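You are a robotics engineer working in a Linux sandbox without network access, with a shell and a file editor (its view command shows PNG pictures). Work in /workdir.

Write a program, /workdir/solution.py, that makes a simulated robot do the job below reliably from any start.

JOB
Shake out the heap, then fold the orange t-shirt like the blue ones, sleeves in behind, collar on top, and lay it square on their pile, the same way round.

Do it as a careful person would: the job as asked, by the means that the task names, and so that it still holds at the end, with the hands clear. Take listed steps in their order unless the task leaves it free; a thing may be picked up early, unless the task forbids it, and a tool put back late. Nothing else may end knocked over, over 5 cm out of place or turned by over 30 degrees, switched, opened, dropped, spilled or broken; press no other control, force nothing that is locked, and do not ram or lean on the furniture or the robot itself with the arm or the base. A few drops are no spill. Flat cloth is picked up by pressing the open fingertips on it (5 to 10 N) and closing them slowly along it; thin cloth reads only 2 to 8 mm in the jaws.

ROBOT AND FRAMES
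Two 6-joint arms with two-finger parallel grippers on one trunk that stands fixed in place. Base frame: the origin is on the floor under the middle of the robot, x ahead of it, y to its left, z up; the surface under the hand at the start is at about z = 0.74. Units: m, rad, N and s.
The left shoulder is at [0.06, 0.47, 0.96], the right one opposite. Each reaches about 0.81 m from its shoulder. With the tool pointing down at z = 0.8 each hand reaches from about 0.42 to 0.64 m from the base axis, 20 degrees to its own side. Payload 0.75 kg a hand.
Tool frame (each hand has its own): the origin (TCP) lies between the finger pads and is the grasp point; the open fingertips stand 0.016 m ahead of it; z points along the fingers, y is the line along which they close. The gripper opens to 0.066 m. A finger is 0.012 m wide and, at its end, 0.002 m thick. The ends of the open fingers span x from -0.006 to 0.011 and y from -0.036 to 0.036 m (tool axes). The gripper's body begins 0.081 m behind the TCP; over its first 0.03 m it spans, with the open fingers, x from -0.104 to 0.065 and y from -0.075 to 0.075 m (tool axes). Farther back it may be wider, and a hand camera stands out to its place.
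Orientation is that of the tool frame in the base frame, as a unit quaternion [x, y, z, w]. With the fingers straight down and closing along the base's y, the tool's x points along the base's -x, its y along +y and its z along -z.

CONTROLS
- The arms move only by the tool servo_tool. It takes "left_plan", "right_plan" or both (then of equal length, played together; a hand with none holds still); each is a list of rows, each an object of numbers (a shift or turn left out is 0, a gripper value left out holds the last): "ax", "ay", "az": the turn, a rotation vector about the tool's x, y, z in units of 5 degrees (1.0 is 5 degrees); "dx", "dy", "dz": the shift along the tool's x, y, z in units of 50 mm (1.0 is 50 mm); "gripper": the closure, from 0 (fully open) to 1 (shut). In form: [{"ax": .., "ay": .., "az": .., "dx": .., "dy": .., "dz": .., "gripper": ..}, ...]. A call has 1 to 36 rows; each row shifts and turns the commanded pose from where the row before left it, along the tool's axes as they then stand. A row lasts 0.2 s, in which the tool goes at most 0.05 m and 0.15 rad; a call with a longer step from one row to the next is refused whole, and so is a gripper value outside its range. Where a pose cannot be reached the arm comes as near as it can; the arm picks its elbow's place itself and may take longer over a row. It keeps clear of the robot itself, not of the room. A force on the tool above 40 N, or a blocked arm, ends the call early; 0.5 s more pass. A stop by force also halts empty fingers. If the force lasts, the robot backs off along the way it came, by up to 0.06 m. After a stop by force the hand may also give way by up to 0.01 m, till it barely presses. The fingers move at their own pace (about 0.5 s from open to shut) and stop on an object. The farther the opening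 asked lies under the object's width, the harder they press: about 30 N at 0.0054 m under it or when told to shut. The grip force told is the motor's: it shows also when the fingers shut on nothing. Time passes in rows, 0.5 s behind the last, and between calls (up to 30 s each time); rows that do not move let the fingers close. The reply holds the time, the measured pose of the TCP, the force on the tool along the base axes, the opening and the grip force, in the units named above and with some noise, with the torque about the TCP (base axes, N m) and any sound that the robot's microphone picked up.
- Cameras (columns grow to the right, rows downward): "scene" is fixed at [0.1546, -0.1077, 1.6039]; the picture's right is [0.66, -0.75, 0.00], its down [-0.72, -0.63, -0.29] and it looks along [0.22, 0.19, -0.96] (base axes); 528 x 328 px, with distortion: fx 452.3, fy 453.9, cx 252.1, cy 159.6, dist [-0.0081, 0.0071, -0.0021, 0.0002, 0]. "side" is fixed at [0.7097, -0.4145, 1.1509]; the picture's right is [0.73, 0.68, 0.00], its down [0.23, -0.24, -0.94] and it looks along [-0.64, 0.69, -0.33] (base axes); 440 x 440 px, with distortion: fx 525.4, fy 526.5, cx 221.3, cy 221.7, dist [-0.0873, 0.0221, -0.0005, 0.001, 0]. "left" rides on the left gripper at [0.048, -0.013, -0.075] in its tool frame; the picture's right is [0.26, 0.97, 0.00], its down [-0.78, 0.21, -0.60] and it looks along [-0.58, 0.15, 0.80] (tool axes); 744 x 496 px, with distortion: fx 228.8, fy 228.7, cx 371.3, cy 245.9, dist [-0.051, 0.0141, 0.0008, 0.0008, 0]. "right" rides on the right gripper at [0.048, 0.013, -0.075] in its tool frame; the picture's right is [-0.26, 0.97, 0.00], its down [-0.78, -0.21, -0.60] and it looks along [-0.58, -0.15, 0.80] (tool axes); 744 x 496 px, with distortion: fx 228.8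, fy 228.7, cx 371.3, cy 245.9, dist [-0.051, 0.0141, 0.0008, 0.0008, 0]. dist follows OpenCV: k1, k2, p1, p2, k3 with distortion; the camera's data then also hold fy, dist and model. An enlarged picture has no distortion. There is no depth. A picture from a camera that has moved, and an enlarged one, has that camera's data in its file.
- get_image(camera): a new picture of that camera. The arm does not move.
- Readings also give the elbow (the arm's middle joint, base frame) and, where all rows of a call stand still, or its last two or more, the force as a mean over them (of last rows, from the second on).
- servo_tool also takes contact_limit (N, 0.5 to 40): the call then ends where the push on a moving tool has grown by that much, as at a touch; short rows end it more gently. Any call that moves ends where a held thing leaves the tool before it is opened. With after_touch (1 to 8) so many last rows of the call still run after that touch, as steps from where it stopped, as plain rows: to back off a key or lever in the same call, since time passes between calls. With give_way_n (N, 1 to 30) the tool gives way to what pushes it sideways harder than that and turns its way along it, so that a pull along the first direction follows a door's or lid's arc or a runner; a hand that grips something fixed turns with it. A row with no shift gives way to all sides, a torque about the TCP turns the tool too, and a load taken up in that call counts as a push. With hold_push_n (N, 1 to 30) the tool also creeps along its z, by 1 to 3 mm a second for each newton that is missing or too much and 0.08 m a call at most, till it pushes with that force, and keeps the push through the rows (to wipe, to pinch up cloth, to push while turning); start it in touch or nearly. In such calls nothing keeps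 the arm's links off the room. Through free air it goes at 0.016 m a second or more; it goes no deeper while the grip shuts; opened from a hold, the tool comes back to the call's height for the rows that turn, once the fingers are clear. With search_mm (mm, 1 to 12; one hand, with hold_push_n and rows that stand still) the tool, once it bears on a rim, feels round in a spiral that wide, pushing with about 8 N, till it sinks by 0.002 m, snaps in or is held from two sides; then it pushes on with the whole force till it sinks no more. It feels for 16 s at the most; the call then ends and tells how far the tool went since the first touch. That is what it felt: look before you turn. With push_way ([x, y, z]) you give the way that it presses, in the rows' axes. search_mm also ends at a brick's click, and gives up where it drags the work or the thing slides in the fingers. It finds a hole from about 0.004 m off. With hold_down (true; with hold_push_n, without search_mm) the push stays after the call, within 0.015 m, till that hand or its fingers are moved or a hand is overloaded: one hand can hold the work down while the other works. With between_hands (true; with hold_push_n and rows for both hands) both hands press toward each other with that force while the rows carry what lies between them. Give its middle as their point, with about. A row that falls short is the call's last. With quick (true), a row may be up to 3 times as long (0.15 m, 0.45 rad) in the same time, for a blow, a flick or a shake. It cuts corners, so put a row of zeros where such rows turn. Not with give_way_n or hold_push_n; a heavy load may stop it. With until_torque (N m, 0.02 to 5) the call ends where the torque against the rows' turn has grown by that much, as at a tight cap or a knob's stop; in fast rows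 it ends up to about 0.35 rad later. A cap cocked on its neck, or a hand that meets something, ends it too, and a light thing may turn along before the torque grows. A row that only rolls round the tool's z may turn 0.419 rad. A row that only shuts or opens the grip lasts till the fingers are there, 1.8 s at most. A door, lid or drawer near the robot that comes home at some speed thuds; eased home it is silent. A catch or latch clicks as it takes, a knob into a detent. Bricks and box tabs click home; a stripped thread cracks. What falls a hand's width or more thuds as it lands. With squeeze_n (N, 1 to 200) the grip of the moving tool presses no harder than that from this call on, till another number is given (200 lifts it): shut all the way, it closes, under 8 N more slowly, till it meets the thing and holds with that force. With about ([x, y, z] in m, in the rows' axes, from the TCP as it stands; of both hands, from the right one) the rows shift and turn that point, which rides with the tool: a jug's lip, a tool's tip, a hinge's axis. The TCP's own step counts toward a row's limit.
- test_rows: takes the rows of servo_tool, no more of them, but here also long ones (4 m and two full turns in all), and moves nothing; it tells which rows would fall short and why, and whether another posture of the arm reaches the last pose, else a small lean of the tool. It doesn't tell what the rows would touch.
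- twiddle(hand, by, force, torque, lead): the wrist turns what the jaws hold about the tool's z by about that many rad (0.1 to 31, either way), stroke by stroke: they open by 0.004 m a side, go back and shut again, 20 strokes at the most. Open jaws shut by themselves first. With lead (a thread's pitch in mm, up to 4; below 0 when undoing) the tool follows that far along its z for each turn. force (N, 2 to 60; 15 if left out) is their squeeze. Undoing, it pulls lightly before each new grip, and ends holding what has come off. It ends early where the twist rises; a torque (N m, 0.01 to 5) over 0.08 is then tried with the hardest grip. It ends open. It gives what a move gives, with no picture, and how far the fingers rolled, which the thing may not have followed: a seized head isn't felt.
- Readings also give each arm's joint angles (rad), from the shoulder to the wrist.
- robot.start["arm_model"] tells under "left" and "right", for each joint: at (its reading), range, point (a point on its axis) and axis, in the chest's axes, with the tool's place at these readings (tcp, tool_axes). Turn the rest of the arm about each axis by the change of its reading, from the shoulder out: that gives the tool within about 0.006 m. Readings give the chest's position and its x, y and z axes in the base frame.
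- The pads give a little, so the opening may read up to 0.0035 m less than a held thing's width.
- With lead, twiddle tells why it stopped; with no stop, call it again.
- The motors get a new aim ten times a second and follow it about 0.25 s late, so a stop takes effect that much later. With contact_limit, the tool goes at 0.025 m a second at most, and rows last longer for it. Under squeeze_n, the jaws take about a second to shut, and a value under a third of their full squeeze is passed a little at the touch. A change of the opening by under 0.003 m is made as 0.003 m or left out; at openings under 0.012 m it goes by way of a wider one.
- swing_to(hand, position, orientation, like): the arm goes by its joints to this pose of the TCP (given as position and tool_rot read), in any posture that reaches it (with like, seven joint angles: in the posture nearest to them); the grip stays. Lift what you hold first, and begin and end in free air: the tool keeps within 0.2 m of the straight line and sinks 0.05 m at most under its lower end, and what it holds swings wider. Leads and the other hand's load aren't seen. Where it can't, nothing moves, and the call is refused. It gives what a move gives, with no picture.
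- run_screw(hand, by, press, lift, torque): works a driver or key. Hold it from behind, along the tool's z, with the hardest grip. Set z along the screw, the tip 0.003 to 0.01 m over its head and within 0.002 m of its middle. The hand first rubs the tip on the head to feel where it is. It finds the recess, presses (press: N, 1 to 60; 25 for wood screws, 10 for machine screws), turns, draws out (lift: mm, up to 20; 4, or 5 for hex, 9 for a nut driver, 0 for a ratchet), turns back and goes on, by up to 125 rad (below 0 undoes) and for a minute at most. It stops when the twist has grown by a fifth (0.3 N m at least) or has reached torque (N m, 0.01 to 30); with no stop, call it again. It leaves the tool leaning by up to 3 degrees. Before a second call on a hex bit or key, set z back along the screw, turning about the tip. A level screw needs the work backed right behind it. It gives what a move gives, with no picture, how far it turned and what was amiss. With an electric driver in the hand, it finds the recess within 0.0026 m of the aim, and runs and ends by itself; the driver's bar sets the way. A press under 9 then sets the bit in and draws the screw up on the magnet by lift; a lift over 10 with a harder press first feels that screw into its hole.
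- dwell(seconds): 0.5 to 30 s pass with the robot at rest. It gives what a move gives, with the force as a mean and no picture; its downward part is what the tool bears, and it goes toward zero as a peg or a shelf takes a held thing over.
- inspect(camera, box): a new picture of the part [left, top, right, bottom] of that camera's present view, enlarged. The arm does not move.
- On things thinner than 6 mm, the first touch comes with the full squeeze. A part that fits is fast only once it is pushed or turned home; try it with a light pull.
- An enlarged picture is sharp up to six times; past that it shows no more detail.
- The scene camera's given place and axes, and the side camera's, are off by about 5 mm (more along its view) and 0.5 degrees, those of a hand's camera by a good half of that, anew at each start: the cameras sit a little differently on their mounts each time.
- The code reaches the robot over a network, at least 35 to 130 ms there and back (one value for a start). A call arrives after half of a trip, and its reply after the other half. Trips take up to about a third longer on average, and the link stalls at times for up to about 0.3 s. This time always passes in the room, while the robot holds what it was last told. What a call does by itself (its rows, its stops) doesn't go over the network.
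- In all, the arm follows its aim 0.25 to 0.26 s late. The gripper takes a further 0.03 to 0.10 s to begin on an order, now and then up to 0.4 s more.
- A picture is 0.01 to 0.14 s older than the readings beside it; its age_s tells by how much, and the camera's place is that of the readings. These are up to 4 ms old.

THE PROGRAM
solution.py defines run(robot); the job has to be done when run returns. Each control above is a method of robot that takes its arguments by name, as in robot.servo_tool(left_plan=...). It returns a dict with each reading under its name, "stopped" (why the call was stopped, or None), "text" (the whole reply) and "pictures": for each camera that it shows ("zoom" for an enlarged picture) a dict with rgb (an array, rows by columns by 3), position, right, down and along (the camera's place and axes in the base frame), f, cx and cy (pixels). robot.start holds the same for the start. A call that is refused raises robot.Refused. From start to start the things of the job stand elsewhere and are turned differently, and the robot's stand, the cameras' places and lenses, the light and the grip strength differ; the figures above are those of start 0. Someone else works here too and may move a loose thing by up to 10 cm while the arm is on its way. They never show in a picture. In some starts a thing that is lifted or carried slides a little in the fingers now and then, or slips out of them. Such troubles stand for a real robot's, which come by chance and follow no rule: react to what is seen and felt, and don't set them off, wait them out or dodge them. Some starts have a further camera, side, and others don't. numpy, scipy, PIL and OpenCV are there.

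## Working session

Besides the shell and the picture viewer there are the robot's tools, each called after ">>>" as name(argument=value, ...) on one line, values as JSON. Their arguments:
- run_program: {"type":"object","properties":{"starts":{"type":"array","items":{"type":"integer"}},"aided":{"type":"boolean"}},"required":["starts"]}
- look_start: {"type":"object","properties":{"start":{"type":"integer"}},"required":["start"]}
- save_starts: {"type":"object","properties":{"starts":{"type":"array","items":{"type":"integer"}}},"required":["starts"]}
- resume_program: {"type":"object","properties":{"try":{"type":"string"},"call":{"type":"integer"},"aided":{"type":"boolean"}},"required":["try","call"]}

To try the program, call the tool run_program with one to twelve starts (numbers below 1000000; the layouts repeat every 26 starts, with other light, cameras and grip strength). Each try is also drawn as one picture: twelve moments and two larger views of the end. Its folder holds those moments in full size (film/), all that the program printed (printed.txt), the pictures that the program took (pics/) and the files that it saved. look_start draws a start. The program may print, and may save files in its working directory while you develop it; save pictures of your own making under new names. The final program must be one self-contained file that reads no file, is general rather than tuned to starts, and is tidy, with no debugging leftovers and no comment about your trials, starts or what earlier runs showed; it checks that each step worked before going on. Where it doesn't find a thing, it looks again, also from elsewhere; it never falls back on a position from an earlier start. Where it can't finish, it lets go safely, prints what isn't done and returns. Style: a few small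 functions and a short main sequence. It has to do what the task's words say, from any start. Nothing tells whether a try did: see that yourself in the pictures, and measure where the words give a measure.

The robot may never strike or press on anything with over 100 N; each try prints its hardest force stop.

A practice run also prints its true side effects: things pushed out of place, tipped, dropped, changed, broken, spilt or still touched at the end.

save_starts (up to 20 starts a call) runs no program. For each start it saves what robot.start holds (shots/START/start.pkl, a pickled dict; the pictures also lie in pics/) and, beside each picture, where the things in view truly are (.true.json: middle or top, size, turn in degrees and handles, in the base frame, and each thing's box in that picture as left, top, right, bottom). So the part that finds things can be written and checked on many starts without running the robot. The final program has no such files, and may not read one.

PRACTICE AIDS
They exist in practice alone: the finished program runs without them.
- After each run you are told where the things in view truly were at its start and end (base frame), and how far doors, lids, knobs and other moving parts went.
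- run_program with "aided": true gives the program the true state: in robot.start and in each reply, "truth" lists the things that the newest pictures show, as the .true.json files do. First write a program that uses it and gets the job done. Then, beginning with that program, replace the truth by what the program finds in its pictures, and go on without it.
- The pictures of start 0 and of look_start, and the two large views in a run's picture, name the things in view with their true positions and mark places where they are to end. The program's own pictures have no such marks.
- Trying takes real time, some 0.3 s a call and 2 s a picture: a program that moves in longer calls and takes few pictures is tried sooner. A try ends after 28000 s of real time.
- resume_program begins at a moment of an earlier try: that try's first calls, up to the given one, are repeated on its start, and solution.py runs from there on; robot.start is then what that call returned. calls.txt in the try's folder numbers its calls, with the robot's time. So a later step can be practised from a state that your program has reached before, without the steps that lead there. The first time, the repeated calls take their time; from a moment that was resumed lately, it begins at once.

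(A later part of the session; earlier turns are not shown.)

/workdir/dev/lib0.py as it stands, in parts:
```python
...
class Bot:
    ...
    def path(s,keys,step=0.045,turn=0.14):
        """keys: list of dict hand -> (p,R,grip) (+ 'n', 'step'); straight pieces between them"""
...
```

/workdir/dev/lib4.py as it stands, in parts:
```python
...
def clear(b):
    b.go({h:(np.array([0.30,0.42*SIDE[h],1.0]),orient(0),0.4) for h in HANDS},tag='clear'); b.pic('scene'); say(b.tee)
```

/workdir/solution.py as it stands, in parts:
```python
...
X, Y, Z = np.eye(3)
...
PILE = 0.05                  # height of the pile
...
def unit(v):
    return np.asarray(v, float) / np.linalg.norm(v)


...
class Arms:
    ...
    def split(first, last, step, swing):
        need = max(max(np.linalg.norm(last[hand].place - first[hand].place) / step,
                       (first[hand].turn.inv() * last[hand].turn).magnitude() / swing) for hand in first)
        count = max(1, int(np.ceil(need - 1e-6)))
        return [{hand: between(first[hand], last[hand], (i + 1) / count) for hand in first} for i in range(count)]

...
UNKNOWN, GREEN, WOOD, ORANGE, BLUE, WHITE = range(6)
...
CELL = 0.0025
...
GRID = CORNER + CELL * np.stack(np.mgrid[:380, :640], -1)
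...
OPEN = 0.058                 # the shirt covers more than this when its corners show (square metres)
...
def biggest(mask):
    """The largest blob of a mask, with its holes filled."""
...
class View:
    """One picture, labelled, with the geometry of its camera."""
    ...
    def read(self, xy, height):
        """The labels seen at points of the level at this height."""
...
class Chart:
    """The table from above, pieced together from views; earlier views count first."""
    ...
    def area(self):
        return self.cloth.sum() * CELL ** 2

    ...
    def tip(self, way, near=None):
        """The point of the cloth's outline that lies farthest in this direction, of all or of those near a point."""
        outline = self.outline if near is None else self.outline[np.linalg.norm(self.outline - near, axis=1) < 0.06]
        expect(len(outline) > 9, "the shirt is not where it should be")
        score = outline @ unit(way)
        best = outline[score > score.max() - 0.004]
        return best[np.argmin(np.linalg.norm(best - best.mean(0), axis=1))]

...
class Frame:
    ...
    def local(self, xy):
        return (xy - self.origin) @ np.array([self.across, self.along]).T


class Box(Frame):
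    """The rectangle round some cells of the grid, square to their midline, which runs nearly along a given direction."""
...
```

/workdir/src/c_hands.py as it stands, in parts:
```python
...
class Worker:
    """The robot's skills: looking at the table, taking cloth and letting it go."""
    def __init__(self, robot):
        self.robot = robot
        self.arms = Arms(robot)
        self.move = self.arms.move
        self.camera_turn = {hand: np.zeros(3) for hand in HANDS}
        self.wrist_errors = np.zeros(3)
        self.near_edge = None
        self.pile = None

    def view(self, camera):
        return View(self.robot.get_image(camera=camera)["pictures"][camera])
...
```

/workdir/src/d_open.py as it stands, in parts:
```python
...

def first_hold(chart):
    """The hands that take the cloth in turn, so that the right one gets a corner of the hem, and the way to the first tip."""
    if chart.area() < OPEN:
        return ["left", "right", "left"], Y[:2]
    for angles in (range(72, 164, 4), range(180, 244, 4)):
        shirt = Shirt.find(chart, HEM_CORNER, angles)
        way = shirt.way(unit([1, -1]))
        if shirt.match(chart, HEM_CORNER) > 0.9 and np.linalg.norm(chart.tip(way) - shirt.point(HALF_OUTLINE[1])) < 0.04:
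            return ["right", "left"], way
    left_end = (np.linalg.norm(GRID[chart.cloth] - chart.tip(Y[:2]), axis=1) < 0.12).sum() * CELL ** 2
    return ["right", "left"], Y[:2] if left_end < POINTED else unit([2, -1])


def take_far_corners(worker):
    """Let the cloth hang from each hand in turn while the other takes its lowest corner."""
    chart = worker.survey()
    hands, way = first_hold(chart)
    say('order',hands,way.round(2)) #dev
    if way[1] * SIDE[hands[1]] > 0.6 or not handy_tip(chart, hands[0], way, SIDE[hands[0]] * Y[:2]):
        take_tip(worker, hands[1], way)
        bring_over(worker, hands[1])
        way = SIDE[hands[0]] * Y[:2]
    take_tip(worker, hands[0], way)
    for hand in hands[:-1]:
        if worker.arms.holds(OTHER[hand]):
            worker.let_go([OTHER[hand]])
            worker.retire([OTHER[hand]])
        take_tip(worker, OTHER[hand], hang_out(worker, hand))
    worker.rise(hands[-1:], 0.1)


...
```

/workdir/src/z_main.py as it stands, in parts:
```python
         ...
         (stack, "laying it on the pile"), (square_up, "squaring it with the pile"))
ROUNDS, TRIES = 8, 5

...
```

View /workdir/t_end.png

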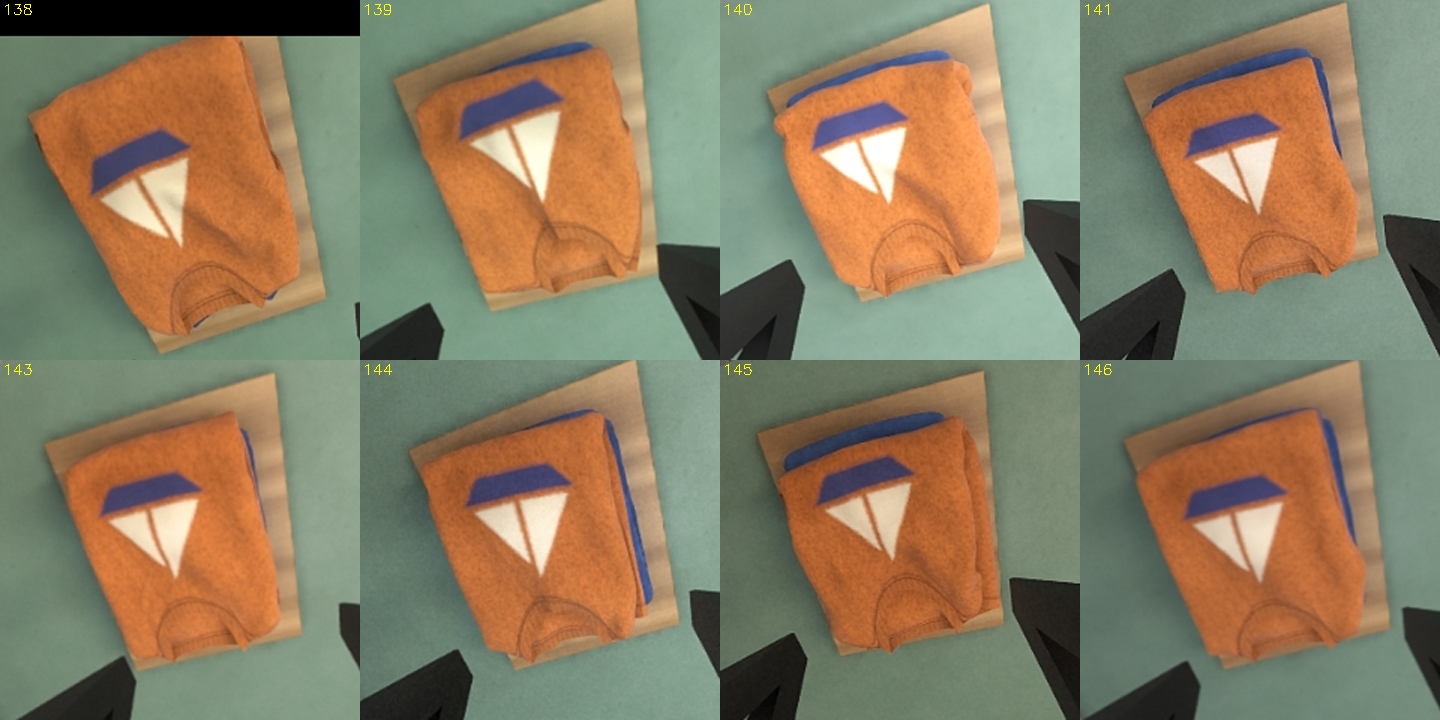

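View /workdir/t.png

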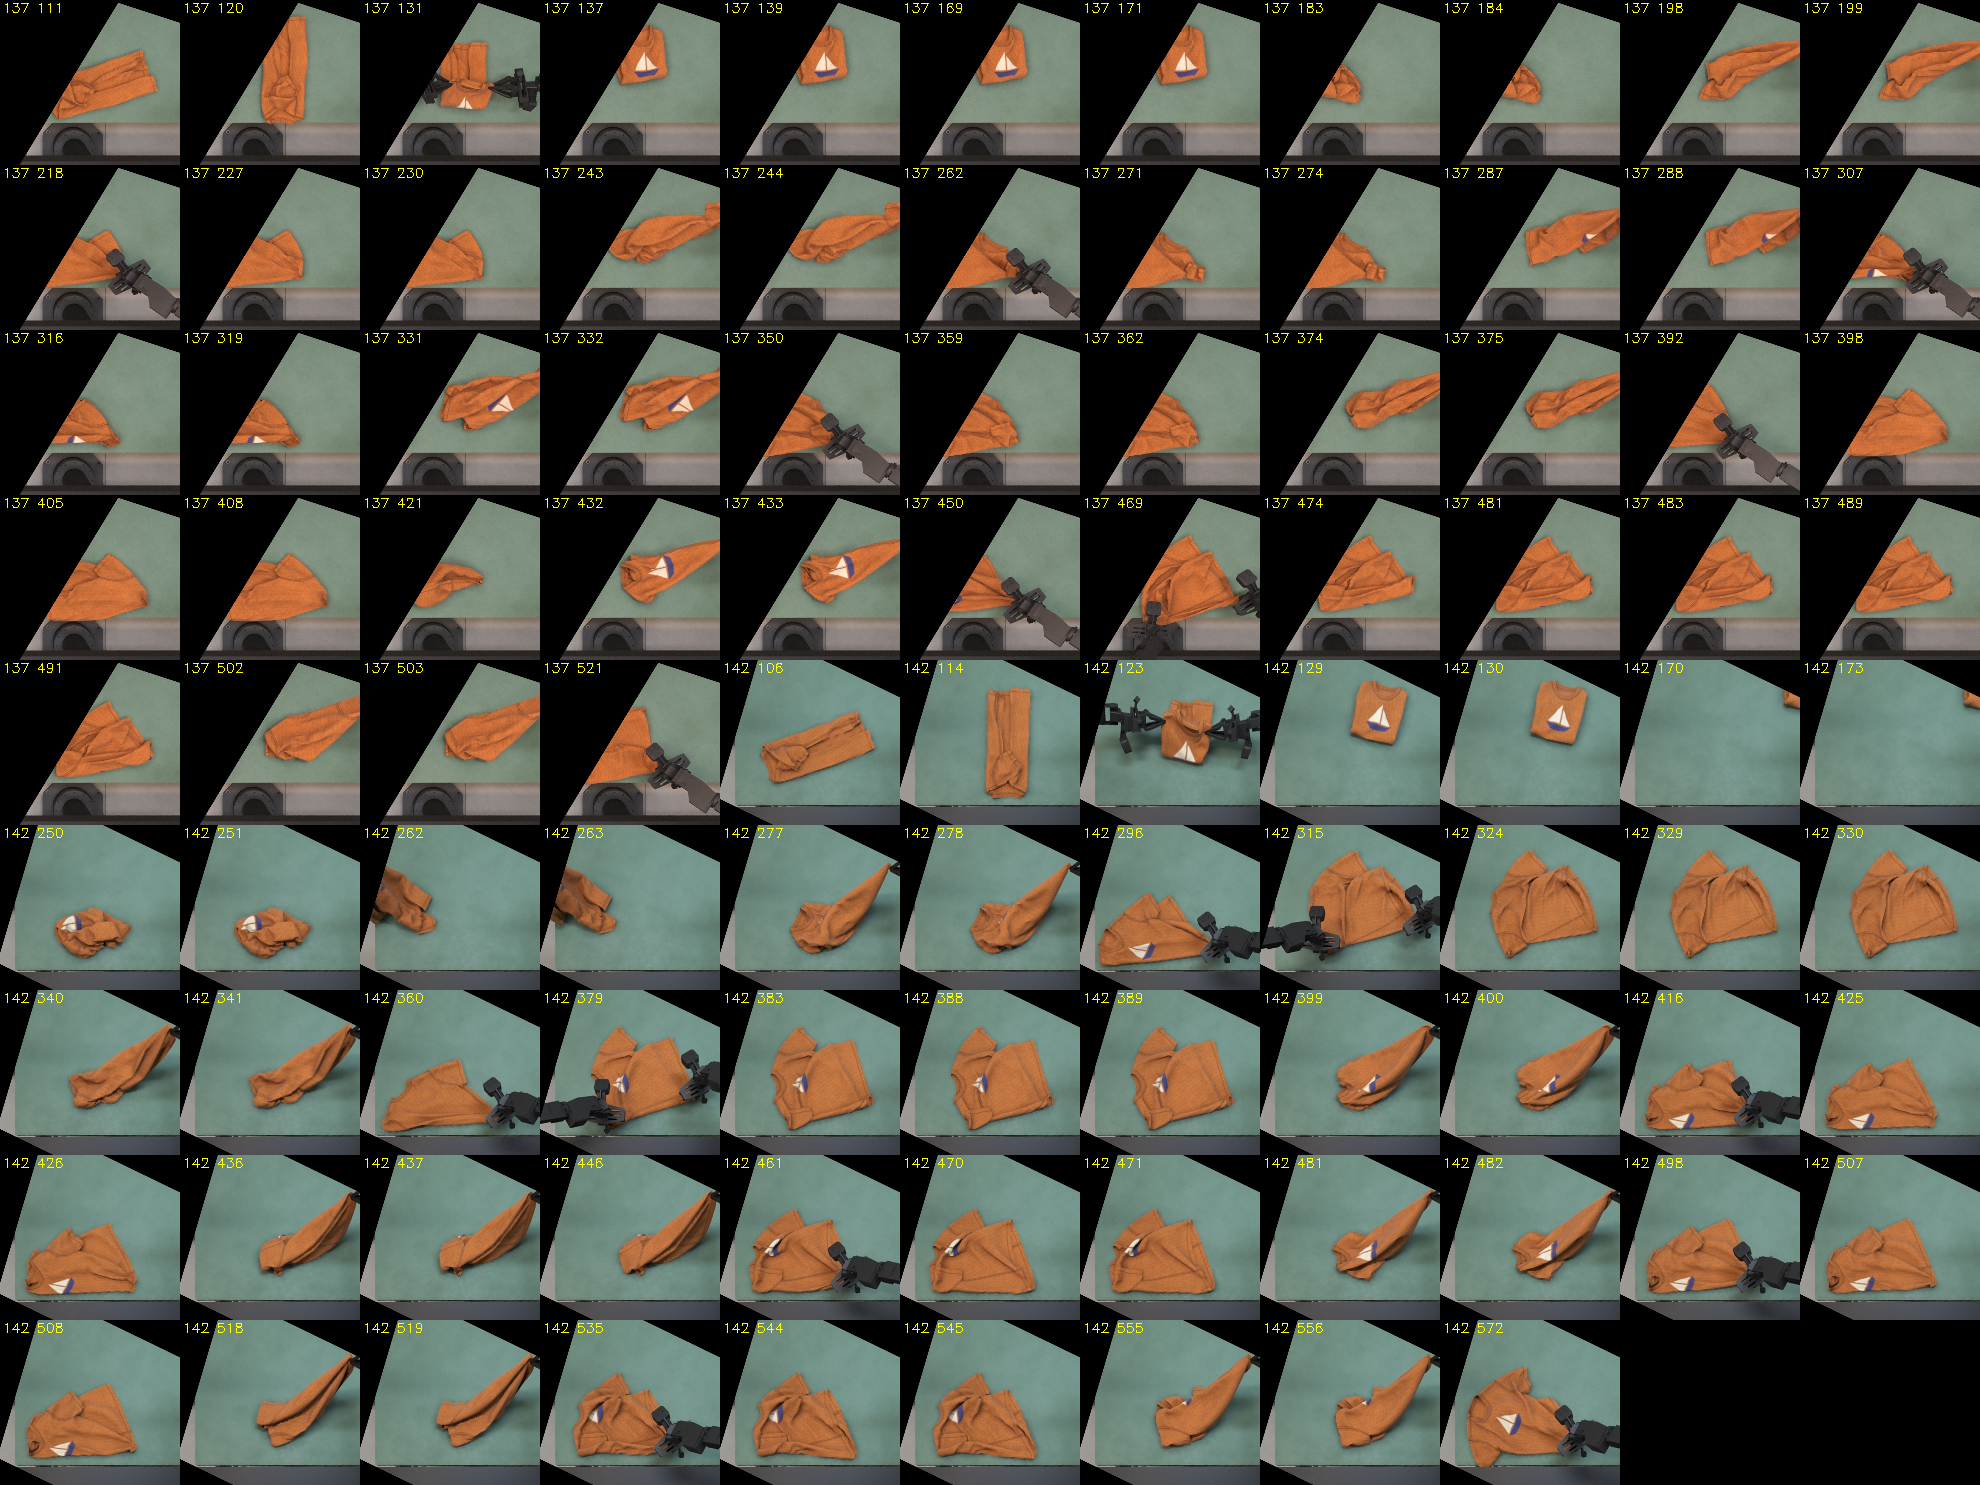

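```bash
cd /workdir && mkdir -p old/v072 && cp src/*.py solution.py old/v072/ && python - <<'E'
def sub(f,a,b):
    s=open(f).read(); assert s.count(a)==1,(f,a,s.count(a)); open(f,'w').write(s.replace(a,b))
sub('src/d_open.py','''def first_hold(chart):
    """The hands that take the cloth in turn, so that the right one gets a corner of the hem, and the way to the first tip."""
    if chart.area() < OPEN:
        return ["left", "right", "left"], Y[:2]
''','''def first_hold(chart, thorough):
    """The hands that take the cloth in turn, so that the right one gets a corner of the hem, and the way to the first tip.

    A thorough shaking starts from a sleeve, even where a corner of the hem shows.
    """
    if chart.area() < OPEN:
        return ["left", "right", "left"], Y[:2]
    if thorough:
        return ["left", "right", "left"], unit([2, 1])
''')
sub('src/d_open.py','    hands, way = first_hold(chart)\n','    hands, way = first_hold(chart, worker.shakings % 3 == 0)\n    worker.shakings += 1\n')
sub('src/c_hands.py','        self.pile = None\n','        self.pile = None\n        self.shakings = 0\n')
sub('src/z_main.py','ROUNDS, TRIES = 8, 5','ROUNDS, TRIES = 14, 5')
E
./mkfinal; diff old/v072/solution.py solution.py; cat > /tmp/k.py <<'E'
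import sys,json,cv2,glob,pickle,numpy as np
from unittest.mock import MagicMock
sys.path.insert(0,'/workdir')
import solution as S
def load(f):
    c=json.load(open(f[:-4]+'.json')); c['rgb']=cv2.imread(f)[:,:,::-1].copy(); return c
robot=MagicMock(); robot.start=pickle.load(open(sorted(glob.glob('/workdir/shots/*/start.pkl'))[0],'rb'))
w=S.Worker(robot); w.let_go=w.retire=w.rise=lambda *a:None; w.arms.holds=lambda h:False
log=[]; S.take_tip=lambda w,h,way:log.append(h); S.bring_over=lambda w,h:log.append('over'); S.hang_out=lambda w,h:S.Y[:2]
first=sorted(glob.glob('/workdir/runs/072_start142/pics/*scene.png'))[1]
for f in [first]+[f'/workdir/runs/072_start142/pics/{k}_scene.png' for k in '251 330 389 426 471 508 545'.split()]+['/workdir/runs/071_start127/pics/398_scene.png']:
    w.survey=lambda: S.Chart([S.View(load(f))]); log.clear(); S.take_far_corners(w); print(w.shakings,f[-13:-10],log)
E
timeout 60 python /tmp/k.py
cat > /tmp/e2.py <<'E'
import sys,json,cv2,glob,numpy as np
sys.path.insert(0,'/workdir')
from solution import *
def load(f):
    c=json.load(open(f[:-4]+'.json')); c['rgb']=cv2.imread(f)[:,:,::-1].copy(); return c
for s in (138,139,140,141,143,144,145,146):
    fs=sorted(glob.glob(f'/workdir/runs/072_start{s}/pics/*right.png')); end=View(load(fs[-1]))
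    pre=[v for v in (View(load(f)) for f in fs[-9:-1]) if (biggest(v.read(GRID,0.03)==BLUE)).sum()*CELL**2>0.03]
    v=min(pre,key=lambda v:np.linalg.norm(v.place-end.place)); pile=Box(GRID[biggest(v.read(GRID,0.03)==BLUE)],0)
    ch=Chart([end],PILE+0.015); p=Box(GRID[ch.cloth],pile.angle)
    e=np.percentile(pile.local(GRID[ch.cloth]),[0.5,99.5],axis=0)-np.outer([-.5,.5],[pile.width-.006,pile.length-.006])
    print(s,'size diff',np.round([p.width-pile.width,p.length-pile.length],3),'edges',e.T.round(3).tolist(),'view gap %.3f'%np.linalg.norm(v.place-end.place))
E
timeout 60 python /tmp/e2.py
```

```text
1374 solution.py
609a610
>         self.shakings = 0
825,826c826,830
< def first_hold(chart):
<     """The hands that take the cloth in turn, so that the right one gets a corner of the hem, and the way to the first tip."""
---
> def first_hold(chart, thorough):
>     """The hands that take the cloth in turn, so that the right one gets a corner of the hem, and the way to the first tip.
> 
>     A thorough shaking starts from a sleeve, even where a corner of the hem shows.
>     """
828a833,834
>     if thorough:
>         return ["left", "right", "left"], unit([2, 1])
841c847,848
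<     hands, way = first_hold(chart)
---
>     hands, way = first_hold(chart, worker.shakings % 3 == 0)
>     worker.shakings += 1
1320c1327
< ROUNDS, TRIES = 8, 5
---
> ROUNDS, TRIES = 14, 5
1 002 ['left', 'right', 'left']
2 251 ['left', 'right', 'left']
3 330 ['right', 'left']
4 389 ['left', 'right', 'left']
5 426 ['right', 'left']
6 471 ['right', 'left']
7 508 ['left', 'right', 'left']
8 545 ['right', 'left']
9 398 ['left', 'over', 'right', 'left']
138 size diff [0.011 0.01 ] edges [[-0.004, 0.004], [-0.014, -0.012]] view gap 0.006
139 size diff [0.009 0.002] edges [[-0.004, 0.004], [0.005, -0.002]] view gap 0.001
140 size diff [0.005 0.007] edges [[0.001, 0.004], [0.006, 0.006]] view gap 0.006
141 size diff [0.008 0.009] edges [[-0.002, 0.001], [0.008, 0.009]] view gap 0.006
143 size diff [0.002 0.009] edges [[0.002, 0.002], [-0.0, 0.0]] view gap 0.002
144 size diff [0.008 0.007] edges [[0.009, 0.016], [-0.003, 0.001]] view gap 0.001
145 size diff [ 0.02  -0.001] edges [[-0.018, 0.003], [0.011, 0.003]] view gap 0.005
146 size diff [0.016 0.009] edges [[0.001, 0.012], [0.003, 0.002]] view gap 0.004
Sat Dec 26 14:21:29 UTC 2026
```

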